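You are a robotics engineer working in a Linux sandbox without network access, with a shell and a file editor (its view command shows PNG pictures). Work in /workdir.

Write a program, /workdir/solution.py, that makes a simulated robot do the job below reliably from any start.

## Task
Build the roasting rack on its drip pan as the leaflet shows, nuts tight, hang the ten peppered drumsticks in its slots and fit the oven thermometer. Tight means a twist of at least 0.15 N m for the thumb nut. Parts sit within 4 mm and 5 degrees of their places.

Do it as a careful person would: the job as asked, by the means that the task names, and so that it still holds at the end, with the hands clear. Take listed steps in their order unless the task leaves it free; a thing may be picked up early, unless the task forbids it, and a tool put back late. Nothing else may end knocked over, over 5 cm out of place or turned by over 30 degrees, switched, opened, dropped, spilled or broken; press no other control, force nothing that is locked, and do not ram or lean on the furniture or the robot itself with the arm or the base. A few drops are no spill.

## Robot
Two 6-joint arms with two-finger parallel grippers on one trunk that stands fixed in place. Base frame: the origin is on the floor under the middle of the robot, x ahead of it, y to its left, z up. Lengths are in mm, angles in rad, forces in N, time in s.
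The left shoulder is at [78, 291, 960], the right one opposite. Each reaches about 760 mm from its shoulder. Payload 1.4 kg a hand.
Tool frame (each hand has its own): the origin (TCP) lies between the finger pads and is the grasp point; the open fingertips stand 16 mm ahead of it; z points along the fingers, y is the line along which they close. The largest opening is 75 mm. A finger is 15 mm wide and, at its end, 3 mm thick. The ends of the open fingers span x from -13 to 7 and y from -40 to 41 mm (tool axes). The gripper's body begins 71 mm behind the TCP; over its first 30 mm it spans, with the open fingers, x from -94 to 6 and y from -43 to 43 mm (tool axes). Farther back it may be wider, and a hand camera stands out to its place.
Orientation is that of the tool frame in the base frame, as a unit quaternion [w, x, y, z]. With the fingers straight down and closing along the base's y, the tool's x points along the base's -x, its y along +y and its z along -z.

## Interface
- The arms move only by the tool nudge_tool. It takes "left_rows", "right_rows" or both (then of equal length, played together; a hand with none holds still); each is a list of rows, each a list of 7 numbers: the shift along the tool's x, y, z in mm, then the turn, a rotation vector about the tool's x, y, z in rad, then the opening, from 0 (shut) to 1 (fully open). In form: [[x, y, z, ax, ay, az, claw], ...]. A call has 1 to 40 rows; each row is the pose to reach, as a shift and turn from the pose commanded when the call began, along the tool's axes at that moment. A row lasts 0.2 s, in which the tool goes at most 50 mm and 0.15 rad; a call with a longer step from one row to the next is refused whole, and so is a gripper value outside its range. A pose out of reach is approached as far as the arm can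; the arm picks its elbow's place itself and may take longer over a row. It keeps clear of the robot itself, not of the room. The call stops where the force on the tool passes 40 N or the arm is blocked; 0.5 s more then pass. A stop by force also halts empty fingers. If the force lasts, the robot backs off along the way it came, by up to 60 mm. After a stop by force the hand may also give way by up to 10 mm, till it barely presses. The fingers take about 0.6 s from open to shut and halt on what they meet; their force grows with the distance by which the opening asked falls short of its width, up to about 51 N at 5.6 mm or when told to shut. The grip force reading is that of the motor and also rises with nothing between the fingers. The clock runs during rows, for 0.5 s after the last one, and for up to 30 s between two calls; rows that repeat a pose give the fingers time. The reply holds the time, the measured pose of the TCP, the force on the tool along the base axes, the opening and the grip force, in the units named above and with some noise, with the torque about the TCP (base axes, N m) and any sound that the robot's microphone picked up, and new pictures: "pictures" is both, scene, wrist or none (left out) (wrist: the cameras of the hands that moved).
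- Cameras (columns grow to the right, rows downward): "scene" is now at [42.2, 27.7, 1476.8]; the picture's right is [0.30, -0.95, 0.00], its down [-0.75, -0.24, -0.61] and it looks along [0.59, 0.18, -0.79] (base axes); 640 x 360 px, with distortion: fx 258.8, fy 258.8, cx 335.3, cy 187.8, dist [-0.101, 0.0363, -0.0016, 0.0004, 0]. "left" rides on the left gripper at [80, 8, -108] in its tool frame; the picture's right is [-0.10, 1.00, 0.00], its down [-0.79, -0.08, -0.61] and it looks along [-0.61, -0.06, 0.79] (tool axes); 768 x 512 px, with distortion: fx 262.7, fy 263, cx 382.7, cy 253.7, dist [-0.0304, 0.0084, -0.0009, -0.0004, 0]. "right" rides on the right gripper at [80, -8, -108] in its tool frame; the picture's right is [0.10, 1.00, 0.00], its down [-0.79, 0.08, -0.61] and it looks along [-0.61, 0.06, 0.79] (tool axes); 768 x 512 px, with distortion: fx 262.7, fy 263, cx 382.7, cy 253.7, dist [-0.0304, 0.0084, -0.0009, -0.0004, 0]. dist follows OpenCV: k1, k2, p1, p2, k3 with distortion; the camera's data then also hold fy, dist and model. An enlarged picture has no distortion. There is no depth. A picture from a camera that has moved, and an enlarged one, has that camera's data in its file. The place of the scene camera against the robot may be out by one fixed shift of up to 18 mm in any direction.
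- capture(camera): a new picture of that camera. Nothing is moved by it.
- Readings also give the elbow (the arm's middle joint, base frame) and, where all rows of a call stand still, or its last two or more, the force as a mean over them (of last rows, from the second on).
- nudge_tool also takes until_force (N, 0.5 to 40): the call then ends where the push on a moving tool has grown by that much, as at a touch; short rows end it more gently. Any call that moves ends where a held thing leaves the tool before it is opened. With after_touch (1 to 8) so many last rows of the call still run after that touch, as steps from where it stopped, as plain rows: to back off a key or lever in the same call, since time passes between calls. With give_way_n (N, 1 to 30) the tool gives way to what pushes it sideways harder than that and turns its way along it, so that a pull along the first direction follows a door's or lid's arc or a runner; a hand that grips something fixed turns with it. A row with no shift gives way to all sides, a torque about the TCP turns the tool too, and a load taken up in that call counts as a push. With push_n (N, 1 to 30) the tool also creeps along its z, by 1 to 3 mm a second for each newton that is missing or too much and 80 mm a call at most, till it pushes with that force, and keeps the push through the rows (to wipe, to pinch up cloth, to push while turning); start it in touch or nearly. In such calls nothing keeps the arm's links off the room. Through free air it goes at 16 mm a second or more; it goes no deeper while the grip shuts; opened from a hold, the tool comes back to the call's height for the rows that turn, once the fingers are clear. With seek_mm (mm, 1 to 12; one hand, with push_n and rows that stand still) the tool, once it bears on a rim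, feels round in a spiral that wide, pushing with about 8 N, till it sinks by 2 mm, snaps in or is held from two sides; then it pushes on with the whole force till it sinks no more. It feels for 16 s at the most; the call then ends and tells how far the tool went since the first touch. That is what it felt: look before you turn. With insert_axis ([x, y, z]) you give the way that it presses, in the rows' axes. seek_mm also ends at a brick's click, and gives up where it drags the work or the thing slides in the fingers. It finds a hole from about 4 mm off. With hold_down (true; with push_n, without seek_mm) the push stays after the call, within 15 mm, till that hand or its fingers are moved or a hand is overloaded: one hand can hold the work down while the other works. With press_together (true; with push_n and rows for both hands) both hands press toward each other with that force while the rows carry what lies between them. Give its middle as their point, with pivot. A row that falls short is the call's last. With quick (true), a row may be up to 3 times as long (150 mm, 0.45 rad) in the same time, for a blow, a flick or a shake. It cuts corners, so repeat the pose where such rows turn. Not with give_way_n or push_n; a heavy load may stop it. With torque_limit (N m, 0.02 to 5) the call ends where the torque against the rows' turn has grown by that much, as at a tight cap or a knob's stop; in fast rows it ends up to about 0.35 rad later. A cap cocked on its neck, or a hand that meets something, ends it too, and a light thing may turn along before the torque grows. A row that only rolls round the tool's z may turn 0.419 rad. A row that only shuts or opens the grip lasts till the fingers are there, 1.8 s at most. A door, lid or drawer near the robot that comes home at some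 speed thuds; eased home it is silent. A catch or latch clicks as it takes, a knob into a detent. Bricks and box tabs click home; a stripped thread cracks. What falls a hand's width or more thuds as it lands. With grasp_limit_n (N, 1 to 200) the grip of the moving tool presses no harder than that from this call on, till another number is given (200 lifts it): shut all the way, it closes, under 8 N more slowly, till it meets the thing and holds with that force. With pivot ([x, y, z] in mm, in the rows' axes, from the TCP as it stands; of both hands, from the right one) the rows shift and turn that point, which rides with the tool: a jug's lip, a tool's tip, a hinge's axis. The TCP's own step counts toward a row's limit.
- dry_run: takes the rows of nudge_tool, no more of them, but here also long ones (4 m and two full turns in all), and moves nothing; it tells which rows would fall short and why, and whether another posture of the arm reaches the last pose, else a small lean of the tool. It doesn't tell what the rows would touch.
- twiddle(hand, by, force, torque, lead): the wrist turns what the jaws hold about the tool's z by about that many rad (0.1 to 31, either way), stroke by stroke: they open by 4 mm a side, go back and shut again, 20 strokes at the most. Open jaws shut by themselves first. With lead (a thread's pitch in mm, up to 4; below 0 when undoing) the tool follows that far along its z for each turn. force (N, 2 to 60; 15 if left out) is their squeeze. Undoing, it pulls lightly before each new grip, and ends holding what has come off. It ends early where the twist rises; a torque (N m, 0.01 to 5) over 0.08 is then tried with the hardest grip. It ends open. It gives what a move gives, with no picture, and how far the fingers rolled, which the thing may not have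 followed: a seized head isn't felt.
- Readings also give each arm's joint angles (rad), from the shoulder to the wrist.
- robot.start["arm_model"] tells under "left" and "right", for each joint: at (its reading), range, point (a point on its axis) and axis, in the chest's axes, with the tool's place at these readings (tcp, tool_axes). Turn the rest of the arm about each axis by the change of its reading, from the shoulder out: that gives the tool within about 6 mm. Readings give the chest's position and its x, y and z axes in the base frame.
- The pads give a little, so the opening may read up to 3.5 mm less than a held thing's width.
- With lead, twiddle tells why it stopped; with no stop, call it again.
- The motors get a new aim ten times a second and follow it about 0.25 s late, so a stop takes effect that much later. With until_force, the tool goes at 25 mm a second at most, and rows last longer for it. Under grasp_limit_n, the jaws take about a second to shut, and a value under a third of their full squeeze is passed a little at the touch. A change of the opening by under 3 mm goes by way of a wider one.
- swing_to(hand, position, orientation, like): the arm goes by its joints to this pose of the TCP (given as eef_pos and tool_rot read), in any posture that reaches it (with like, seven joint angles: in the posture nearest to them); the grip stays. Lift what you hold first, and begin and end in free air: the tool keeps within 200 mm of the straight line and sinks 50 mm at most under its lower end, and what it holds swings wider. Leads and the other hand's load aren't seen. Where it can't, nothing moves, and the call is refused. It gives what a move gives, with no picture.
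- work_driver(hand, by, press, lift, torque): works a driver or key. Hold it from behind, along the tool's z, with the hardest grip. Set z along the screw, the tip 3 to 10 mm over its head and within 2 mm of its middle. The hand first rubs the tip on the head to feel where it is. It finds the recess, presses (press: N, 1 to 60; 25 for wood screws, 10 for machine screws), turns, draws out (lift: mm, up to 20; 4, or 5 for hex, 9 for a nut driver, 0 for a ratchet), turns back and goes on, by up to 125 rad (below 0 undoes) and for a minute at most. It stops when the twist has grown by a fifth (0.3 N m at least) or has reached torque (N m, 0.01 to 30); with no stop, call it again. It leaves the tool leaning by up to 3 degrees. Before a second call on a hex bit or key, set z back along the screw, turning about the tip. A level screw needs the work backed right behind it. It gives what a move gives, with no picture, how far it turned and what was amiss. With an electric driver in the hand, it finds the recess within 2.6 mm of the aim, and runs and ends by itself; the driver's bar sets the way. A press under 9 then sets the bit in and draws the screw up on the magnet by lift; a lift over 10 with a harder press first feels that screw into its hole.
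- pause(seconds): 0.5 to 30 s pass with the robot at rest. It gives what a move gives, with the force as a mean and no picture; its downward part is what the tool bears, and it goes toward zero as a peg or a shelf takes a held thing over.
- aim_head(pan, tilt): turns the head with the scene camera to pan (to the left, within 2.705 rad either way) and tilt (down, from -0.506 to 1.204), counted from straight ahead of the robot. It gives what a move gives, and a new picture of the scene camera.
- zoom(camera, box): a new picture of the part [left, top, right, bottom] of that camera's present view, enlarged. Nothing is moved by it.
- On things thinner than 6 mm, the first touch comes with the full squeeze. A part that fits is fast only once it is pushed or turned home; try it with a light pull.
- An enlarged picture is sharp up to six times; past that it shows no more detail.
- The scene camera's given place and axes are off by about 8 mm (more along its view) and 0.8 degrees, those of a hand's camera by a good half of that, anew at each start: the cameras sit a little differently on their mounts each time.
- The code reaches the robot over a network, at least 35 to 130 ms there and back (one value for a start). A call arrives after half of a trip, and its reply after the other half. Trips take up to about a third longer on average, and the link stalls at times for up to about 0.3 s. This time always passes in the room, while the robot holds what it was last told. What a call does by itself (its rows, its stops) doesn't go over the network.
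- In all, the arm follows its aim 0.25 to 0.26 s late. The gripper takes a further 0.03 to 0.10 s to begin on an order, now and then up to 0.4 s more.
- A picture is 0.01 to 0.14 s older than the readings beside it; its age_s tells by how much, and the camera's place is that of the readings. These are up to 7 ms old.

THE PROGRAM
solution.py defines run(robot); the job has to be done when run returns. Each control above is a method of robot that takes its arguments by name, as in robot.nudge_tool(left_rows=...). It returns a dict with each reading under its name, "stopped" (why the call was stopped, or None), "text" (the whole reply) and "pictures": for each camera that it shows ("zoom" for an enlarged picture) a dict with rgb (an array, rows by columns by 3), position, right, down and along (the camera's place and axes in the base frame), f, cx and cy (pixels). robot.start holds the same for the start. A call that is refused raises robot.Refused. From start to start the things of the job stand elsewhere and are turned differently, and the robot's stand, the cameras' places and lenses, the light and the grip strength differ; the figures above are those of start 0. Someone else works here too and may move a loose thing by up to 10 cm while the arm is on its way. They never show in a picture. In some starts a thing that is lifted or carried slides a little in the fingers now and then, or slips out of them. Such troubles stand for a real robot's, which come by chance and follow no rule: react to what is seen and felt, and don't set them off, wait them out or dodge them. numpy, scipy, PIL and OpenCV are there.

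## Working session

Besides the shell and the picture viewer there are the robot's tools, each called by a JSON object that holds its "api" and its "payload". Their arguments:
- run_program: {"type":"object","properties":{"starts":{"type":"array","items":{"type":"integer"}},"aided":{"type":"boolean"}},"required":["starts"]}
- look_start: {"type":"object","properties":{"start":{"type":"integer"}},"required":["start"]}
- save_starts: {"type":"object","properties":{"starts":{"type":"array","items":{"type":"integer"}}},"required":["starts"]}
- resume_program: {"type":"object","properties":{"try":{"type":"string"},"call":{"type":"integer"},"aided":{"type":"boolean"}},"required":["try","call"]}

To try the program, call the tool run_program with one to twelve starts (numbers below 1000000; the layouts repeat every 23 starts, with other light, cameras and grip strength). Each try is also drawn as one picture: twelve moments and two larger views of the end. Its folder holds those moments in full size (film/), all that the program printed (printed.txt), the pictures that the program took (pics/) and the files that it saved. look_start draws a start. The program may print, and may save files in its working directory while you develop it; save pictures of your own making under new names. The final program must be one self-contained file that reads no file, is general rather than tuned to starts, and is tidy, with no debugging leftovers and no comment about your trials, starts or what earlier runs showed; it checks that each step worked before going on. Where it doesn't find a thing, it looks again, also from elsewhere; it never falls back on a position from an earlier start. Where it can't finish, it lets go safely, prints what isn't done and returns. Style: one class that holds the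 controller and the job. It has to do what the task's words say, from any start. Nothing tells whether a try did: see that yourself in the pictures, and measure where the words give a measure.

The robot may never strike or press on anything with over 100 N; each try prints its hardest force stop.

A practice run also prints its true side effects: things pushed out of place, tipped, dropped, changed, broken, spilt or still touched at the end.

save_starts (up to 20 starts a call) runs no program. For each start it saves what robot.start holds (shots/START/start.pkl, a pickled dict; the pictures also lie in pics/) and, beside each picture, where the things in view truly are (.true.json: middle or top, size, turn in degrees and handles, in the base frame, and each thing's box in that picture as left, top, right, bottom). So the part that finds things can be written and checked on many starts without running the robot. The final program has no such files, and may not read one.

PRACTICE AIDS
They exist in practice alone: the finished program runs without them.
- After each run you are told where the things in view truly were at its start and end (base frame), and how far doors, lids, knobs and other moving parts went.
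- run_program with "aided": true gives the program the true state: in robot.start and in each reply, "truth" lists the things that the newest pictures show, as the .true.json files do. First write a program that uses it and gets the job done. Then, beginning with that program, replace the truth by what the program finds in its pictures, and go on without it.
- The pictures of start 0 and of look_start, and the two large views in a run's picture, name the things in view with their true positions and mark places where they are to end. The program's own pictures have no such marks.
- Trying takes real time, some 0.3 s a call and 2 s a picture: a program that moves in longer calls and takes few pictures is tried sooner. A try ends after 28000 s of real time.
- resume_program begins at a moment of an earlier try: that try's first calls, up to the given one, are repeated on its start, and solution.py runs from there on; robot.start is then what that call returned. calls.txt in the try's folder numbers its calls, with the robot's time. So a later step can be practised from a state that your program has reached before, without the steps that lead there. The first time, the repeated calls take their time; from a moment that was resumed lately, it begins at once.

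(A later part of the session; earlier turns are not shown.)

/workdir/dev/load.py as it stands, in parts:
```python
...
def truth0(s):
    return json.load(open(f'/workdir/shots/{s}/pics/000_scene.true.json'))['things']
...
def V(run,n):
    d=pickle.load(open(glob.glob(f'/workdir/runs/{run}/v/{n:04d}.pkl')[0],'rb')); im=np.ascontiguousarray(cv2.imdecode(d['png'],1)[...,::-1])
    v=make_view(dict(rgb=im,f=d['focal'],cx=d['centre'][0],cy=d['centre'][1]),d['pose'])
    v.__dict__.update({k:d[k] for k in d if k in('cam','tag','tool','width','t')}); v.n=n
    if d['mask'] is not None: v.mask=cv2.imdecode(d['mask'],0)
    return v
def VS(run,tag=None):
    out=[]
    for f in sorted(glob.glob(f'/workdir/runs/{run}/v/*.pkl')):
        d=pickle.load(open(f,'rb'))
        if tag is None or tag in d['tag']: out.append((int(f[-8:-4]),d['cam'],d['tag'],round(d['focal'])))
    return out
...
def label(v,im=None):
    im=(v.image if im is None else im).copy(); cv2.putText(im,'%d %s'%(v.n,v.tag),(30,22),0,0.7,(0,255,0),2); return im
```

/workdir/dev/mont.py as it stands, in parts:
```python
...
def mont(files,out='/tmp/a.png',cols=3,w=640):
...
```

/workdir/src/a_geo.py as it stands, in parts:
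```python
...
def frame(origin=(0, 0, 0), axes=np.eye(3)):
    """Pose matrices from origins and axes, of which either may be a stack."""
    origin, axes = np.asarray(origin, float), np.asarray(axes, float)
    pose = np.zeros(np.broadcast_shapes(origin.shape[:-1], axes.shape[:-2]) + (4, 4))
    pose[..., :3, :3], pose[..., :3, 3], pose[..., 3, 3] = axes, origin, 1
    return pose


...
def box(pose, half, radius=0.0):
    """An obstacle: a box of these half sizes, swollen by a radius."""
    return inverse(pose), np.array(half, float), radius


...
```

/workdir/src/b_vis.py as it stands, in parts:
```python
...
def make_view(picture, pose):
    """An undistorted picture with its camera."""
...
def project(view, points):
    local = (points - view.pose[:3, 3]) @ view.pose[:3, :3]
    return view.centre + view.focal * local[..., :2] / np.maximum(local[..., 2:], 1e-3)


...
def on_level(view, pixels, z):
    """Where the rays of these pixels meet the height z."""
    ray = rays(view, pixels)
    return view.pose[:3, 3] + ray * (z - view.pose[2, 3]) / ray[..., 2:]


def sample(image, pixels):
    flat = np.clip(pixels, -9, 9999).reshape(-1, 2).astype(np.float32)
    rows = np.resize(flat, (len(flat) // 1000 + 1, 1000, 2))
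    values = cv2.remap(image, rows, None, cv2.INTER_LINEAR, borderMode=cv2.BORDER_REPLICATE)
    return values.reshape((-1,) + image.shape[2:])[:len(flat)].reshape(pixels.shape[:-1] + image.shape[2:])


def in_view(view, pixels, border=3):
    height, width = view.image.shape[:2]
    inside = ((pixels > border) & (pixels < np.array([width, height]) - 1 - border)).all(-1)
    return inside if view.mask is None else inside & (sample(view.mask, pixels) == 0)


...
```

```bash
cd /workdir; cat src/d_look.py src/e_setup.py; cat dev/mk.py dev/dbg.py dev/load.py dev/x1.py
```

```text
    # Looking

    def landmarks(self, eye):
        """The edges of the kit that show from this place."""
        mat = rectangle_edges((0, 0, MAT_TOP), MAT_HALF, 14, 18)
        mat[faces(eye, mat), 2] = TABLE_TOP
        rim = rectangle_edges((0, 0, PAN_RIM), PAN_HALF, 10, 12)
        edges = [mat[np.abs(mat[:, 1]) > 100], rim[~faces(eye, rim)]]
        edges += [rectangle_edges((*corner, SOCKET_TOP), (10.5, 10.5), 5) for corner in CORNERS]
        if self.plate is not None:
            outline = edges_at(self.plate, plate_outline(9))
            edges.append(outline[~faces(eye, outline)])
        edges = np.vstack(edges)
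        return edges[in_sight(eye, edges[:, :3], self.boxes(skip=("ground", "pan", "leaflet", "robot", "unexplored")))]

    def red_borders(self):
        """Edges with the mat to their left."""
        rim = rectangle_edges((0, 0, PAN_RIM - 8), PAN_HALF, 12, 12)
        rim = rim[np.abs(rim[:, 1]) > 90] * [1, 1, 1, -1, -1, -1]
        return np.vstack([rectangle_edges((0, 0, MAT_TOP - 3), MAT_HALF, 20, 18), rim])

    def hand_mask(self, hand, view):
        """The part of a hand's picture that the hand and its load cover."""
        balls = np.vstack([gripper_balls(hand, self.arms[hand].width)[:-7], self.arms[hand].held])
        centres = placed(self.tool(hand), balls[:, :3])
        depths = np.maximum((centres - view.pose[:3, 3]) @ view.pose[:3, 2], 30)
        mask = np.zeros(view.image.shape[:2], np.uint8)
        for pixel, radius in zip(project(view, centres), view.focal * (balls[:, 3] + 6) / depths):
            cv2.circle(mask, tuple(int(v) for v in np.clip(pixel, -5000, 5000)), int(radius), 255, -1)
        return mask

    def picture(self, camera):
        picture = self.call("capture", camera=camera)["pictures"][camera]
        if camera == "scene":
            return make_view(picture, inverse(self.site) @ camera_pose(picture))
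        self.arms[camera].read = camera_pose(picture) @ inverse(self.arms[camera].mount)
        return make_view(picture, self.camera(camera))

    def enlarged(self, camera, view, points, most=6.0):
        """An enlarged picture of these points, from a camera that has not moved since the view."""
        size = np.array(view.image.shape[1::-1], float)
        pixels = project(view, np.asarray(points, float))
        half = size / 2 * np.clip((np.ptp(pixels, axis=0) / size).max(), 1 / most, 0.9)
        middle = np.clip((pixels.min(0) + pixels.max(0)) / 2, half, size - half)
        window = [int(v) for v in np.r_[middle - half, middle + half]]
        return make_view(self.call("zoom", camera=camera, box=window)["pictures"]["zoom"], view.pose)

    def learn_errors(self, hand, slopes, fit):
        """Takes over a fit of some quantities that depend on the arm's errors by these slopes."""
        arm = self.arms[hand]
        expected = slopes @ arm.covariance @ slopes.T
        gain = arm.covariance @ slopes.T @ np.linalg.inv(expected)
        arm.errors = arm.errors + gain @ fit.values
        arm.covariance = arm.covariance - gain @ (expected - fit.covariance) @ gain.T

    def rough_matches(self, view, spread):
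        """A few changes of a camera's pose that put the outline of the mat about right."""
        best = np.zeros((1, 6))
        for share, blur in ((1.2, 9), (0.45, 5), (0.2, 3), (0.1, 2)):
            changes = best[self.random.integers(len(best), size=4000)]
            changes = changes + share * self.random.multivariate_normal(np.zeros(6), spread, 4000)
            poses = frame(view.pose[:3, 3] + changes[:, :3], turn(changes[:, 3:]) @ view.pose[:3, :3])
            scores = red_border_scores(view, edges_at(view.pose @ inverse(poses), self.red_borders()), blur)
            best = changes[np.argsort(-scores)[:40]]
        return best[:12:3]

    def look(self, hand):
        """A picture from a hand, matched to the kit; the match corrects the model of the arm."""
        arm = self.arms[hand]
        view = self.picture(hand)
        joints = self.motor_joints(hand)
        if arm.seen_at is not None:
            kept = np.ones(len(arm.errors))
            kept[PASSING] = np.exp(-0.05 - 2 * np.abs(joints - arm.seen_at).max())
            arm.errors = arm.errors * kept
            arm.covariance = arm.covariance * np.outer(kept, kept) + np.diag((1 - kept ** 2) * ERROR_PRIOR[1] ** 2)
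        arm.seen_at = joints
        pose = view.pose = self.camera(hand)
        view.mask = self.hand_mask(hand, view)
        slopes = np.array([difference(self.camera(hand, arm.errors + 1e-4 * probe), pose) / 1e-4
                           for probe in np.eye(len(arm.errors))]).T
        spread = slopes @ arm.covariance @ slopes.T
        doubt = np.sqrt(np.trace(spread[3:, 3:]) + np.trace(spread[:3, :3]) / 250 ** 2)
        edges = thinned(view, self.landmarks(pose[:3, 3]))

        def attempt(start, reaches):
            return fit_edges([view], lambda change, _: edges_at(pose @ inverse(nudged(pose, change)), edges), spread, reaches, start)

        fit = attempt(None, (5, 3, 2))
        if doubt > 1.0 * DEG:
            fits = [attempt(start, (7, 5, 3, 2, 2)) for start in self.rough_matches(view, spread)]
            fit = max([fit] + fits, key=lambda each: each.hits)
        view.matched = fit.hits >= 40 and fit.share > 0.5
        if view.matched:
            self.learn_errors(hand, slopes, fit)
            view.pose = self.camera(hand)
        return view

    def find_site(self):
        """Finds the mat and the pan with the head camera."""
        for pan, tilt in ((0, 1.0), (0.25, 0.95), (-0.25, 0.95)):
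            picture = self.call("aim_head", pan=pan, tilt=tilt)["pictures"]["scene"]
            view = make_view(picture, camera_pose(picture))
            x, y, yaw = grid(np.arange(300, 620, 8), np.arange(-240, 240, 8), np.arange(-12, 13, 2) * DEG)
            sites = frame(np.c_[x, y, 0 * x], spin(2, yaw))
            site = sites[np.argmax(red_border_scores(view, edges_at(sites, self.red_borders()), 3))]
            edges = self.landmarks(placed(inverse(site), [view.pose[:3, 3]])[0])
            level = site @ frame((0, 0, MAT_TOP))
            fit = fit_edges([view], lambda change, _: edges_at(nudged(level, change) @ frame((0, 0, -MAT_TOP)), edges),
                            [20, 20, 12, 0.7 * DEG, 0.7 * DEG, 3 * DEG], (8, 5, 3, 2, 2))
            if fit.share > 0.5:
                self.site = nudged(site, fit.values * [1, 1, 0, 0, 0, 1])
                self.head_error = frame((0, 0, MAT_TOP)) @ inverse(nudged(level, fit.values)) @ self.site
                return fit
        raise Trouble("the mat with the pan is not in sight")

    def survey(self, target=None):
        """A picture from the head, turned to a point if one is given, and matched to the kit."""
        if target is None:
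            view = self.picture("scene")
        else:
            way = placed(self.site, [target])[0] - HEAD
            picture = self.call("aim_head", pan=float(np.arctan2(way[1], way[0])),
                                tilt=float(min(1.2, np.arctan2(-way[2], np.hypot(*way[:2])))))["pictures"]["scene"]
            view = make_view(picture, inverse(self.site) @ camera_pose(picture))
        read, pose = view.pose, self.head_error @ view.pose
        view.pose = pose
        edges = thinned(view, self.landmarks(pose[:3, 3]))
        fit = fit_edges([view], lambda change, _: edges_at(pose @ inverse(nudged(pose, change)), edges),
                        [3, 3, 3, 0.3 * DEG, 0.3 * DEG, 0.3 * DEG], (4, 2, 2))
        if fit.hits >= 40:
            view.pose = nudged(pose, fit.values)
            self.head_error = view.pose @ inverse(read)
        return view

    def calibrate(self, hand):
        """Shows the kit to a hand's camera from several postures, then finds the fingers in its pictures."""
        arm, inward = self.arms[hand], MIRROR[hand]
        way = -self.shoulder(hand)[:2, 3]
        self.set_jaws(hand, FULL_OPENING)
        for attempt in range(3):
            arm.errors, arm.covariance, views = ERROR_PRIOR[0].copy(), np.diag(ERROR_PRIOR[1] ** 2), []
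            for aside, out, height, lean, roll, tilt in np.roll(VIEWPOINTS, attempt, 0):
                heading = np.arctan2(way[1], way[0]) - inward * aside * DEG
                origin = self.shoulder(hand)[:3, 3] * [1, 1, 0] + (out * np.cos(heading), out * np.sin(heading), height)
                pose = frame(origin, pointing(heading, lean * DEG) @ spin(0, inward * tilt * DEG) @ spin(2, -inward * roll * DEG))
                if self.room(hand, pose[None, None])[0] > 15:
                    self.travel(hand, pose)
                    views.append(self.look(hand))
            if sum(view.matched for view in views) >= max(4, len(views) - 1) and self.find_fingers(hand, views):
                return
        raise Trouble("the %s hand's camera could not be matched to the kit" % hand)

    def find_fingers(self, hand, views):
        arm = self.arms[hand]
        mount, edges = nudged(arm.mount, arm.errors[MOUNT]), finger_edges(arm.width)
        views = [Record(**{**vars(view), "pose": mount, "mask": None}) for view in views]
        shifts = np.array(grid(*[np.arange(-9, 9.1, 1.2)] * 3)).T
        start = shifts[np.argmax(sum(edge_scores(view, edges_at(frame(-shifts), edges), 1.5) for view in views))]
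        fit = fit_edges(views, lambda change, _: edges_at(mount @ inverse(nudged(mount, change)), edges),
                        arm.covariance[MOUNT, MOUNT], (3, 2, 2), np.r_[start, 0, 0, 0])
        if fit.share > 0.5:
            self.learn_errors(hand, np.eye(len(arm.errors))[MOUNT], fit)
        return fit.share > 0.5

    # Getting ready

    def get_ready(self):
        for hand in HANDS:
            pose = self.tool(hand)
            pose[2, 3] = max(pose[2, 3], 1005)
            self.slide(hand, pose, step=30)
            self.park(hand)
        self.find_site()
        self.obstacles = {
            "ground": [block((-210, -600, 600), (600, 600, TABLE_TOP)), block((-170, -440, 700), (170, 440, MAT_TOP))],
            "pan": [block((-166.5, -92.5, 700), (166.5, 92.5, PAN_RIM))]
                   + [block((*corner - 10.5, 750), (*corner + 10.5, SOCKET_TOP)) for corner in CORNERS],
            "leaflet": [block((200, -230, 700), (400, 230, 1010))],
            "robot": [box(inverse(self.site) @ frame((0, 0, 700)), (140, 380, 270)),
                      box(inverse(self.site) @ frame((0, 0, 1200)), (90, 60, 400))],
            "unexplored": [block((-210, -600, 700), (600, 600, 920))]}

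import sys,glob
src=''.join(open(f).read() for f in sorted(glob.glob('/workdir/src/[a-y]_*.py')))
if len(sys.argv)==1: out=src+open('/workdir/src/z_run.py').read()
else:
    st=[open(f).read() for p in sys.argv[2:] for f in glob.glob('/workdir/runs/'+p)]
    out=src+'RESUME=%r\n'%st+open('/workdir/dev/dbg.py').read()+open('/workdir/dev/'+sys.argv[1]).read()
compile(out,'solution.py','exec'); open('/workdir/solution.py','w').write(out)
import time; print(time.strftime('%H:%M'),len(out.split('\n')),'lines')

import pickle, base64, zlib, time, traceback, os
np.set_printoptions(precision=1,suppress=True,linewidth=170)
def dots(view,X,k=1,col=(0,255,0),im=None,r=6):
    im=cv2.resize(view.image,None,fx=k,fy=k,interpolation=cv2.INTER_CUBIC) if im is None else im
    for u in (project(view,np.asarray(X)[:,:3])+0.5)*k-0.5:
        if np.abs(u).max()<5000: cv2.circle(im,(int(round(u[0]*8)),int(round(u[1]*8))),r,col,-1,cv2.LINE_AA,3)
    return im
class Debug(RackBuilder):
    def __init__(s,robot):
        s.n=0; s.t=0; s.tag=''; s.pending=[]; s.logf=open('log.txt','w'); os.makedirs('v',exist_ok=True); s.truth={}
        RackBuilder.__init__(s,robot)
        s.note(robot.start)
        for st in RESUME:
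            st=pickle.loads(zlib.decompress(base64.b64decode(st)))
            if all(np.linalg.norm(st['arms'][h].read[:3,3]-robot.start[h+'_eef_pos'])<1.5 for h in HANDS) and abs(st['t']-robot.start['t'])<60:
                s.__dict__.update(st); s.note(robot.start); s.say('resumed at',s.n); break
        else:
            assert not RESUME or robot.start['t']<1,'no state'
    def say(s,*a):
        print('[%d %.0fs]'%(s.n,s.t),*a,file=s.logf,flush=True)
    def note(s,r):
        s.t=r.get('t',s.t)
        if r.get('truth'): s.truth=r['truth']
        return RackBuilder.note(s,r)
    def call(s,control,**k):
        s.flush()
        r=RackBuilder.call(s,control,**k); s.n+=1
        extra=[l for l in r['text'].split('\n') if l and not l.startswith(('t:','left_','right_','chest','head','left joints allow','right joints allow','picture','Picture'))]
        if control not in('capture','zoom','aim_head') and (r.get('stopped') or extra): s.say('  !',control,r.get('stopped'),extra)
        return r
    def keep(s,v,cam):
        s.pending.append((v,cam,s.n,s.tag)); return v
    def flush(s):
        for v,cam,n,tag in s.pending:
            d=dict(png=cv2.imencode('.jpg',v.image[...,::-1],[1,97])[1],focal=v.focal,centre=v.centre,pose=v.pose,cam=cam,tag=tag,t=s.t,mask=None if v.mask is None else cv2.imencode('.png',v.mask)[1])
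            if cam in HANDS: d['tool']=s.tool(cam); d['width']=s.arms[cam].width
            pickle.dump(d,open('v/%04d.pkl'%n,'wb'))
        s.pending=[]
    def picture(s,c): return s.keep(RackBuilder.picture(s,c),c)
    def enlarged(s,c,*a,**k): return s.keep(RackBuilder.enlarged(s,c,*a,**k),c)
    def survey(s,target=None):
        v=RackBuilder.survey(s,target); return v if target is None else s.keep(v,'scene')
    def learn_errors(s,hand,slopes,fit):
        T=s.tool(hand); RackBuilder.learn_errors(s,hand,slopes,fit); d=difference(s.tool(hand),T)
        s.say('  look',hand,fit.hits,'%.2f'%fit.share,d[:3],d[3:]/DEG)
    def look(s,hand,*a,**k):
        v=RackBuilder.look(s,hand,*a,**k)
        if not v.matched: s.say('  look',hand,'UNMATCHED')
        return v
    def settle(s,hand,*a,**k):
        n=s.n; m=RackBuilder.settle(s,hand,*a,**k); s.say('  settle',hand,s.n-n,'%.2f'%m); return m
    def rep(s,hand,tag,goal=None):
        a=s.arms[hand]; T=s.tool(hand); d=None if goal is None else difference(T,goal)
        s.say(tag,hand,T[:3,3],*(() if goal is None else ('off',d[:3],d[3:]/DEG)),'lead',(s.lead(hand)*1000).round(),'F',a.force,'T',(a.torque*100).round(),'w',a.width)
    def checkpoint(s,name):
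        s.call('pause',seconds=0.5)
        st={k:v for k,v in s.__dict__.items() if k not in('robot','logf','pending')}
        open('cp_%s.txt'%name,'w').write(base64.b64encode(zlib.compress(pickle.dumps(st))).decode()); s.say('CHECKPOINT',name,s.n)
def run(robot):
    s=Debug(robot)
    try: experiment(s)
    except Exception:
        s.say(traceback.format_exc()); print(traceback.format_exc()[-300:])
    s.flush()
import glob,pickle,sys,json,time
sys.path.insert(0,'/workdir/dev')
from mont import mont
_src=''.join(open(f).read() for f in sorted(glob.glob('/workdir/src/[a-y]_*.py')))
exec(compile(_src,'src','exec'))
np.set_printoptions(precision=2,suppress=True,linewidth=170)
def truth0(s):
    return json.load(open(f'/workdir/shots/{s}/pics/000_scene.true.json'))['things']
def dots(view,X,k=1,col=(0,255,0),im=None,r=6):
    im=cv2.resize(view.image,None,fx=k,fy=k,interpolation=cv2.INTER_CUBIC) if im is None else im
    for u in (project(view,np.asarray(X)[:,:3])+0.5)*k-0.5:
        if np.abs(u).max()<5000: cv2.circle(im,(int(round(u[0]*8)),int(round(u[1]*8))),r,col,-1,cv2.LINE_AA,3)
    return im
class Fake:
    def __init__(s,start): s.start=start; s.next=None
    def __getattr__(s,n):
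        if n.startswith('__'): raise AttributeError(n)
        return lambda **k:s.next
def V(run,n):
    d=pickle.load(open(glob.glob(f'/workdir/runs/{run}/v/{n:04d}.pkl')[0],'rb')); im=np.ascontiguousarray(cv2.imdecode(d['png'],1)[...,::-1])
    v=make_view(dict(rgb=im,f=d['focal'],cx=d['centre'][0],cy=d['centre'][1]),d['pose'])
    v.__dict__.update({k:d[k] for k in d if k in('cam','tag','tool','width','t')}); v.n=n
    if d['mask'] is not None: v.mask=cv2.imdecode(d['mask'],0)
    return v
def VS(run,tag=None):
    out=[]
    for f in sorted(glob.glob(f'/workdir/runs/{run}/v/*.pkl')):
        d=pickle.load(open(f,'rb'))
        if tag is None or tag in d['tag']: out.append((int(f[-8:-4]),d['cam'],d['tag'],round(d['focal'])))
    return out
def CP(run,name):
    import base64,zlib
    b=RackBuilder.__new__(RackBuilder); b.__dict__.update(pickle.loads(zlib.decompress(base64.b64decode(open(glob.glob(f'/workdir/runs/{run}/cp_{name}.txt')[0]).read())))); return b
def label(v,im=None):
    im=(v.image if im is None else im).copy(); cv2.putText(im,'%d %s'%(v.n,v.tag),(30,22),0,0.7,(0,255,0),2); return im
def experiment(s):
    s.get_ready(); s.say('site',s.site[:3,3])
    s.tag='survey'
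    v=s.survey((0,-150,750))
    for x in (-110,110,300):
        for y in (-500,-330,-160):
            s.enlarged('scene',v,[(x+a,y+b,760) for a in(-115,115) for b in(-115,115)])
    v=s.survey((0,150,750))
    s.enlarged('scene',v,[(a,365+b,760) for a in(-190,190) for b in(-115,115)])
    s.enlarged('scene',v,[(a,200+b,760) for a in(-190,190) for b in(-115,115)])
    s.plate=frame((0,365,764.2))
    s.tag='cal'
    for h in ('left','right'):
        s.calibrate(h); s.say('errors',s.arms[h].errors[:6]/DEG,s.arms[h].errors[30:36])
        if h=='left': s.park(h)
    del s.obstacles['unexplored']
    s.obstacles['drums']=[block((-170,k*201-70,700),(170,k*201+70,790)) for k in(-1,1)]
    s.obstacles['post']=[rod(frame((100,-360,750)),0,70,14)]
    for k,(x,y) in enumerate([(-35,-335),(30,-335),(-35,-400),(30,-400)]): s.obstacles['leg%d'%k]=[rod(frame((x,y,750)),0,160,8)]
    s.checkpoint('ready')
    h='right'; a=s.arms[h]; s.tag='leg'
    foot=frame((-35,-335,750)); grip=frame((0,0,115),pointing(0,25*DEG))
    G=foot@grip; s.set_jaws(h,36,200)
    s.travel(h,shifted(G,(0,0,85))); s.rep(h,'above',shifted(G,(0,0,85)))
    v=s.look(h); z=s.enlarged(h,v,[(-35+i,-335+j,k) for i in(-15,15) for j in(-15,15) for k in(750,920)])
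    E=leg_edges(frame((0,0,0)),v.pose[:3,3]-foot[:3,3])
    f=fit_edges([z],lambda c,_:edges_at(nudged(foot,np.r_[c[:2],0,0,0,0]),E),[3,3],(5,3,2)); s.say('leg fit',f.values,f.share)
    foot=shifted(foot,(*f.values,0)); G=foot@grip
    s.slide(h,G); s.rep(h,'at',G); s.settle(h,G); s.rep(h,'at',G); s.look(h)
    s.set_jaws(h,0); s.rep(h,'shut',G); v=s.look(h); s.enlarged(h,v,placed(foot,[(i,j,k) for i in(-15,15) for j in(-15,15) for k in(0,170)]))
    inhand=inverse(s.tool(h))@foot
    a.held=np.c_[placed(inhand,[(0,0,k) for k in np.arange(7,165,12)]),np.full(14,8)]; del s.obstacles['leg0']
    s.slide(h,shifted(s.tool(h),(0,0,60))); s.rep(h,'lifted')
    S=frame((-143,-45,SOCKET_TOP))
    def at(z): return shifted(S,(0,0,z))@inverse(inhand)
    tips=[inhand[:3,3],(0,0,0)]
    s.travel(h,at(25)); s.rep(h,'over',at(25)); s.look(h); s.slide(h,at(6)); s.rep(h,'over',at(6)); s.settle(h,at(6),tips=tips)
    v=s.look(h); s.enlarged(h,v,placed(S,[(i,j,k) for i in(-18,18) for j in(-18,18) for k in(-5,40)]))
    s.settle(h,at(4),tips=tips)
    v=s.survey((-143,-45,780)); s.enlarged('scene',v,[S[:3,3]])
    for z in (0,-4,-10,-18,-24,-28,-32,-36):
        s.slide(h,at(z),step=4,learn=False); s.rep(h,'in %d'%z,at(z))
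    v=s.look(h); s.enlarged(h,v,placed(S,[(i,j,k) for i in(-18,18) for j in(-18,18) for k in(-5,40)]))
    T=s.tool(h); s.slide(h,shifted(T,(0,0,0.5)),learn=False); s.rep(h,'relax')
    s.set_jaws(h,36); s.rep(h,'open'); a.held=np.zeros((0,4))
    s.slide(h,shifted(s.tool(h),(0,0,85))); v=s.look(h); s.enlarged(h,v,placed(S,[(i,j,k) for i in(-18,18) for j in(-18,18) for k in(-5,150)]))
    s.checkpoint('leg')
    # command semantics
    T=s.tool(h); s.rep(h,'before swing'); s.get_in_step(h); s.rep(h,'after swing',T)
    for d in (20,-20,20): 
        G=shifted(s.tool(h),(d,d,d)); s.slide(h,G,learn=False); s.rep(h,'test',G)
```

View /workdir/start0/pics/000_scene.png

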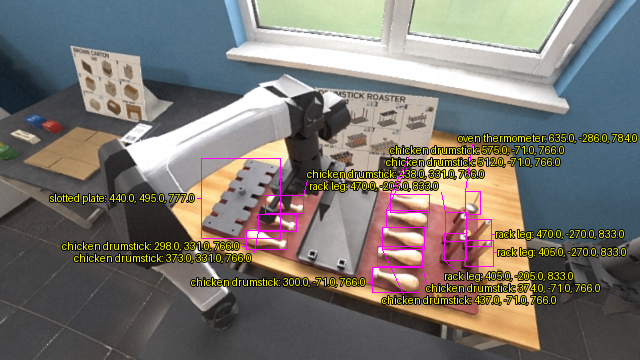

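```bash
cd /workdir; ls runs; ls runs/007_start1; cat dev/mont.py; cd dev; python -c "
from load import *
print(VS('007_start1'))
for t in truth0(0): print(t)
"; cat ../runs/007_start1/log.txt | head -80
```

```text
002_start1
003_start0
004_start0
005_start0
005_start1
006_start0
006_start1
006_start2
006_start3
007_start1
007_start10
007_start16
007_start18
007_start5
007_start7
008_start1
009_start1
calls.txt
cp_leg.txt
cp_ready.txt
film
film.png
log.txt
pics
printed.txt
solution.py
v
import sys,glob
from PIL import Image, ImageDraw
def mont(files,out='/tmp/a.png',cols=3,w=640):
    ims=[Image.open(f).convert('RGB') if isinstance(f,str) else Image.fromarray(f) for f in files]
    h=max(int(im.height*w/im.width) for im in ims)
    M=Image.new('RGB',(cols*w,h*((len(ims)+cols-1)//cols)))
    for i,im in enumerate(ims):
        im=im.resize((w,int(im.height*w/im.width)),Image.LANCZOS)
        ImageDraw.Draw(im).text((3,3),files[i].split('/')[-1] if isinstance(files[i],str) else str(i),fill=(0,255,0))
        M.paste(im,((i%cols)*w,(i//cols)*h))
    M.save(out)
if __name__=='__main__':
    mont(sys.argv[3:],cols=int(sys.argv[1]),w=int(sys.argv[2]))
[(6, 'scene', 'survey', 241), (7, 'scene', 'survey', 1109), (8, 'scene', 'survey', 1060), (9, 'scene', 'survey', 1021), (10, 'scene', 'survey', 1388), (11, 'scene', 'survey', 1416), (12, 'scene', 'survey', 1337), (13, 'scene', 'survey', 1362), (14, 'scene', 'survey', 1392), (15, 'scene', 'survey', 1398), (16, 'scene', 'survey', 241), (17, 'scene', 'survey', 843), (18, 'scene', 'survey', 782), (21, 'left', 'cal', 263), (23, 'left', 'cal', 263), (25, 'left', 'cal', 263), (27, 'left', 'cal', 263), (29, 'left', 'cal', 263), (31, 'left', 'cal', 263), (35, 'right', 'cal', 263), (37, 'right', 'cal', 263), (39, 'right', 'cal', 263), (41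, 'right', 'cal', 263), (43, 'right', 'cal', 263), (47, 'right', 'leg', 263), (48, 'right', 'leg', 646), (55, 'right', 'leg', 263), (57, 'right', 'leg', 263), (58, 'right', 'leg', 447), (61, 'right', 'leg', 263), (68, 'right', 'leg', 263), (69, 'right', 'leg', 1370), (75, 'scene', 'leg', 241), (76, 'scene', 'leg', 1431), (85, 'right', 'leg', 263), (86, 'right', 'leg', 1263), (90, 'right', 'leg', 263), (91, 'right', 'leg', 651)]
{'name': 'rack leg', 'centre': [405.0, -205.0, 833.0], 'size': [12.0, 12.0, 166.0], 'yaw': -90.0, 'tilt': 0, 'foot_top_z': [750.0, 916.0], 'box': [444, 233, 466, 260]}
{'name': 'rack leg', 'centre': [405.0, -270.0, 833.0], 'size': [12.0, 12.0, 166.0], 'yaw': -90.0, 'tilt': 0, 'foot_top_z': [750.0, 916.0], 'box': [465, 240, 493, 266]}
{'name': 'rack leg', 'centre': [470.0, -205.0, 833.0], 'size': [12.0, 12.0, 166.0], 'yaw': -90.0, 'tilt': 0, 'foot_top_z': [750.0, 916.0], 'box': [445, 212, 466, 241]}
{'name': 'rack leg', 'centre': [470.0, -270.0, 833.0], 'size': [12.0, 12.0, 166.0], 'yaw': -90.0, 'tilt': 0, 'foot_top_z': [750.0, 916.0], 'box': [466, 219, 491, 246]}
{'name': 'slotted plate', 'centre': [440.0, 495.0, 777.0], 'size': [140.0, 316.0, 30.0], 'yaw': -90.0, 'tilt': 0, 'foot_top_z': [762.0, 792.0], 'box': [201, 158, 280, 238]}
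{'name': 'chicken drumstick', 'centre': [298.0, 331.0, 766.0], 'size': [37.0, 46.0, 130.0], 'yaw': 94.0, 'tilt': 93, 'foot_top_z': [744.0, 789.0], 'box': [246, 230, 287, 249]}
{'name': 'chicken drumstick', 'centre': [373.0, 331.0, 766.0], 'size': [37.0, 46.0, 130.0], 'yaw': 87.0, 'tilt': 93, 'foot_top_z': [744.0, 789.0], 'box': [258, 214, 296, 231]}
{'name': 'chicken drumstick', 'centre': [438.0, 331.0, 766.0], 'size': [37.0, 46.0, 130.0], 'yaw': 92.0, 'tilt': 93, 'foot_top_z': [744.0, 789.0], 'box': [265, 195, 303, 213]}
{'name': 'chicken drumstick', 'centre': [512.0, 331.0, 766.0], 'size': [37.0, 46.0, 130.0], 'yaw': 86.0, 'tilt': 93, 'foot_top_z': [744.0, 789.0]}
{'name': 'chicken drumstick', 'centre': [575.0, 331.0, 766.0], 'size': [37.0, 46.0, 130.0], 'yaw': 93.0, 'tilt': 93, 'foot_top_z': [744.0, 789.0]}
{'name': 'chicken drumstick', 'centre': [300.0, -71.0, 766.0], 'size': [37.0, 46.0, 130.0], 'yaw': -92.0, 'tilt': 93, 'foot_top_z': [744.0, 789.0], 'box': [372, 267, 419, 292]}
{'name': 'chicken drumstick', 'centre': [374.0, -71.0, 766.0], 'size': [37.0, 46.0, 130.0], 'yaw': -86.0, 'tilt': 93, 'foot_top_z': [744.0, 789.0], 'box': [377, 246, 422, 266]}
{'name': 'chicken drumstick', 'centre': [437.0, -71.0, 766.0], 'size': [37.0, 46.0, 130.0], 'yaw': -93.0, 'tilt': 93, 'foot_top_z': [744.0, 789.0], 'box': [382, 227, 424, 249]}
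{'name': 'chicken drumstick', 'centre': [512.0, -71.0, 766.0], 'size': [37.0, 46.0, 130.0], 'yaw': -87.0, 'tilt': 93, 'foot_top_z': [744.0, 789.0], 'box': [386, 210, 427, 227]}
{'name': 'chicken drumstick', 'centre': [575.0, -71.0, 766.0], 'size': [37.0, 46.0, 130.0], 'yaw': -94.0, 'tilt': 93, 'foot_top_z': [744.0, 789.0], 'box': [390, 194, 429, 212]}
{'name': 'oven thermometer', 'centre': [635.0, -286.0, 784.0], 'size': [44.0, 44.0, 80.0], 'yaw': -63.0, 'tilt': 163, 'foot_top_z': [737.0, 831.0], 'box': [465, 191, 480, 214]}
[5 11s] site [438.4  32.    0. ]
[21 22s]   look left 142 0.68 [-4.7  7.9  2.9] [-0.8  0.1  2. ]
[23 25s]   look left 130 0.80 [ 1.1 -3.9  0.2] [-0.3  0.2 -0.2]
[25 30s]   look left 199 0.69 [ 3.2 -2.1  0.4] [0.1 0.1 0.1]
[27 34s]   look left 87 0.81 [ 0.4 -0.7 -4.6] [ 0.   0.  -0.2]
[29 37s]   look left 156 0.79 [0.7 0.1 0.8] [ 0.2 -0.2  0.2]
[31 40s]   look left 104 0.71 [ 0.4  0.2 -0.7] [-0.1 -0.1  0. ]
[31 40s]   look left 392 0.93 [1.  1.  1.3] [-0.   0.2  0.3]
[31 40s] errors [-0.1 -1.3  0.8  0.9  0.9 -2.4] [ 5.7  6.3 -1.8  7.2  1.3 -3.7]
[35 50s]   look right 120 0.74 [-3.9 11.4 -0.8] [ 2.4 -1.9 -2.6]
[37 54s]   look right 108 0.74 [-0.5  2.9 -0.7] [0.3 0.3 0.4]
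[39 59s]   look right 167 0.66 [ 0.2 -0.  -0.1] [-0.   0.  -0.3]
[41 63s]   look right 119 0.74 [ 0.4 -1.7 -0.8] [-0.5 -0.4  0.3]
[43 65s]   look right 138 0.69 [-0.4  1.2  0.3] [0.2 0.2 0.1]
[43 65s]   look right 322 0.92 [ 2.7 -3.4  2.7] [-0.2 -0.1 -0. ]
[43 65s] errors [-0.4 -0.7  0.6 -1.8 -0.7  1.9] [-11.2   2.6   1.    2.    1.5   3.9]
[44 67s] CHECKPOINT ready 44
[46 71s] above right [ -34.9 -333.9  950.2] off [0.1 1.1 0.2] [0.1 0.1 0.3] lead [ -3. -11.   5.  -8.  11.  -4.] F [5.4 1.3 2.3] T [ 5.  8. -6.] w 35.9
[47 71s]   look right 48 0.86 [ 0.5 -0.1  1.3] [ 0.3 -0.1  0. ]
[48 71s] leg fit [0.4 0.8] 0.65
[49 73s] at right [ -32.8 -333.1  867.7] off [1.8 1.1 2.7] [ 0.4 -0.4 -0.1] lead [  5.   8.  11. -11.  17.   7.] F [ 1.1 -0.1  3.5] T [ 3. 14.  7.] w 35.9
[54 78s]   settle right 5 0.42
[54 78s] at right [ -34.9 -334.5  864.9] off [-0.3 -0.3 -0.1] [ 0.   0.1 -0.1] lead [  6. -13.   9.  -9.  10.   6.] F [ 5.1 -0.9  0.3] T [1. 9. 5.] w 35.9
[55 78s]   look right UNMATCHED
[56 79s] shut right [ -34.9 -334.   864.9] off [-0.3  0.2 -0.1] [-0.1  0.1 -0.1] lead [  4. -14.   9.  -9.   9.   4.] F [ 3.5 -1.   0.4] T [2. 2. 4.] w 10.9
[57 79s]   look right UNMATCHED
[59 82s] lifted right [ -36.9 -334.2  920.8] lead [  8. -14. -19.  11.  12.   8.] F [-1.4 -0.6 -4.1] T [ 0. -9. -1.] w 10.9
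[60 85s] over right [-148.   -41.   920.2] off [-4.6  3.8  1.4] [0.3 0.1 0.5] lead [ -2.  10. -15.   5.  13.   1.] F [-2.7 -6.6 -2.4] T [8. 4. 6.] w 10.9
[61 85s]   look right UNMATCHED
[62 86s] over right [-144.8  -46.3  899.3] off [-1.4 -1.5 -0.5] [-0.5  0.3 -0.1] lead [ -7.   8.  11. -19.  11.  -5.] F [-0.8  0.2  1.9] T [-2.  9. -6.] w 10.9
[67 91s]   settle right 5 2.91
[68 91s]   look right 105 0.61 [-1.4 -4.1 -0.8] [-0.5 -0.  -0.1]
[74 96s]   settle right 5 0.91
[77 99s] in 0 right [-143.1  -43.4  895.8] off [0.3 1.4 2. ] [ 0.3 -0.3  0. ] lead [ -5.  11.   7. -11.  -5.   4.] F [-2.1 -3.8 -0.1] T [ -8. -10.   6.] w 10.9
[78 100s] in -4 right [-142.8  -43.5  895.6] off [0.6 1.3 5.8] [ 0.2 -0.3  0.2] lead [ -5.  14.  18. -27.  -6.   1.] F [0.6 3.7 5.7] T [-13.  13.   0.] w 10.9
[79 102s] in -10 right [-142.9  -43.6  895.4] off [ 0.5  1.2 11.6] [ 0.3 -0.4  0.1] lead [ -5.  25.  28. -45.  -7.   6.] F [ 0.7  3.8 10.1] T [-12.  21.  -3.] w 10.9
[80 103s] in -18 right [-143.2  -43.6  895.2] off [ 0.3  1.2 19.4] [ 0.6 -0.6  0.2] lead [ -6.  41.  38. -65.  -7.   7.] F [-0.6  2.7 15.1] T [-17.  37.  -4.] w 10.9
[81 106s] in -24 right [-143.3  -43.7  894.8] off [ 0.1  1.  25. ] [ 0.7 -0.7  0.5] lead [ -6.  55.  43. -78.  -6.  12.] F [-2.7 -1.4 16.1] T [-24.  37.  -4.] w 10.9
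[82 108s] in -28 right [-142.7  -43.6  894.7] off [ 0.8  1.2 28.9] [ 1.  -0.9  0.6] lead [ -4.  65.  44. -82.  -5.  17.] F [-1.3  1.  18.1] T [-26.  45. -11.] w 10.9
[83 110s] in -32 right [-142.6  -43.2  894.3] off [ 0.8  1.6 32.5] [ 1.1 -1.2  0.9] lead [ -6.  73.  48. -89.  11.  21.] F [-2.4  1.8 21.4] T [-27.  59. -10.] w 10.9
[84 113s] in -36 right [-140.9  -42.9  894.1] off [ 2.5  1.9 36.3] [ 1.2 -1.9  0.8] lead [ -6.  82.  49. -90.   2.  21.] F [-3.5 -3.1 19.5] T [-27.  54.   4.] w 10.9
[85 113s]   look right 108 0.61 [ 0.3 -0.2  0.2] [-0.  -0.1 -0. ]
[87 114s] relax right [-140.3  -43.1  895.4] lead [ -3. -12. -10.   7.  12.   6.] F [-1.  -1.4 -1.9] T [ 9. -2.  1.] w 10.9
[88 116s] open right [-140.3  -42.9  895.5] lead [ -3. -12. -10.   7.  12.   6.] F [ 0.6  0.7 -0.7] T [7. 7. 6.] w 35.9
[90 118s]   look right 181 0.85 [ 0.4 -1.1 -0.6] [-0.3  0.  -0. ]
[92 119s] CHECKPOINT leg 92
[92 119s] before swing right [-139.5  -45.8  980.3] lead [ -0.  -8. -16.   9.  14.  10.] F [ 0.4 -0.7 -3.5] T [9. 3. 6.] w 35.9
[93 120s] after swing right [-138.9  -46.1  980.2] off [ 0.7 -0.2 -0.1] [-0.1  0.  -0.2] lead [ 1. -3.  3. -3.  1. -0.] F [-0.3  2.2  0.8] T [-3.  1. -5.] w 35.9
[94 121s] test right [-118.2  -25.9 1003.7] off [0.6 0.2 3.5] [ 0.4 -0.5 -0.4] lead [ -4.  13. -13.   9.  -9.  -7.] F [-4.5 -5.6 -3.6] T [ 4. -9. -5.] w 35.9
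[95 123s] test right [-134.9  -45.3  982.5] off [ 3.4  0.6 -1.2] [ 0.1 -0.2 -0. ] lead [  9. -14.   7.  -2.  12.  11.] F [4.6 5.2 2.8] T [-4. 11.  7.] w 35.9
[96 124s] test right [-113.6  -25.2 1005.4] off [1.3 0.1 3. ] [ 0.3 -0.3 -0.2] lead [-3.  9. -9.  6. -7. -3.] F [-3.8 -5.2 -3.9] T [ 6. -9. -9.] w 35.9
```

```bash
cd /workdir/dev; python -c "
from load import *
ims=[label(V('007_start1',n)) for n in range(6,19)]
mont(ims[:12],cols=3,w=600)
"
```

```text
(no output)
```

View /tmp/a.png

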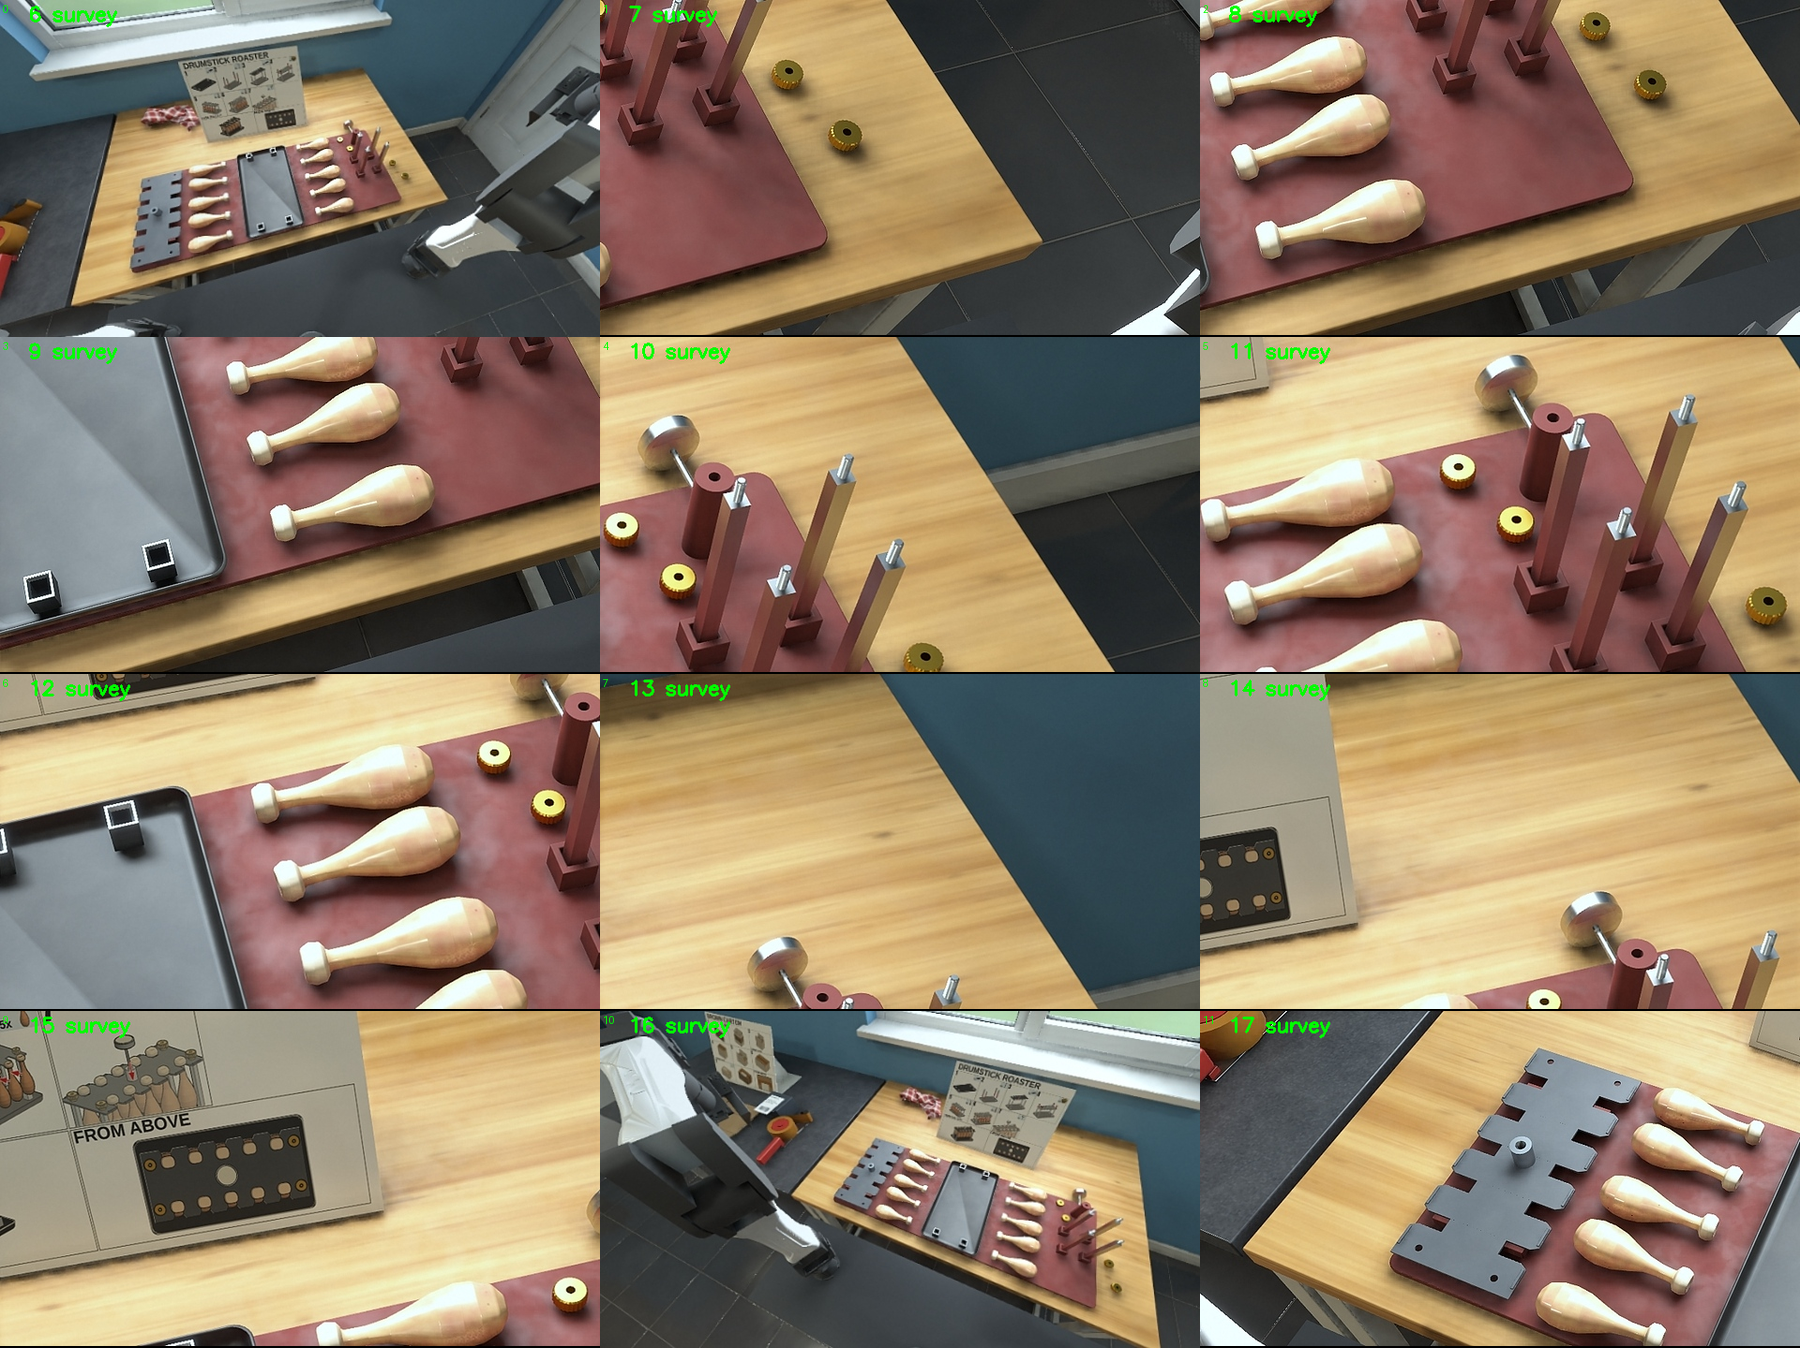

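```bash
cd /workdir/dev; cat > t20.py <<'E'
from load import *
def mosaic(views,scale=1.0,box=(-230,380,-600,-60)):
    eye=views[0].pose[:3,3]
    pose=frame(eye,np.array([[0,-1,0],[-1,0,0],[0,0,-1.]]).T)
    f=(eye[2]-750)*scale
    W,H=int((box[3]-box[2])*scale),int((box[1]-box[0])*scale)
    c=np.array([(box[3]-eye[1])*scale,(box[1]-eye[0])*scale])
    out=make_view(dict(rgb=np.zeros((H,W,3),np.uint8),f=f,cx=c[0],cy=c[1]),pose)
    px=np.dstack(np.meshgrid(np.arange(W),np.arange(H))).astype(float)
    P=on_level(out,px,750)
    im=np.zeros((H,W,3),np.uint8)
    for v in views:
        u=project(v,P); m=in_view(v,u,1); im[m]=sample(v.image,u)[m]
    return make_view(dict(rgb=im,f=f,cx=c[0],cy=c[1]),pose)
if __name__=='__main__':
    ims=[]
    for s in (1,5,7,10,16,18):
        vs=[V('007_start%d'%s,n) for n in range(6,16)]
        ims.append(mosaic(vs,1.2).image)
    mont(ims,cols=3,w=640)
E
python t20.py
```

```text
(no output)
```

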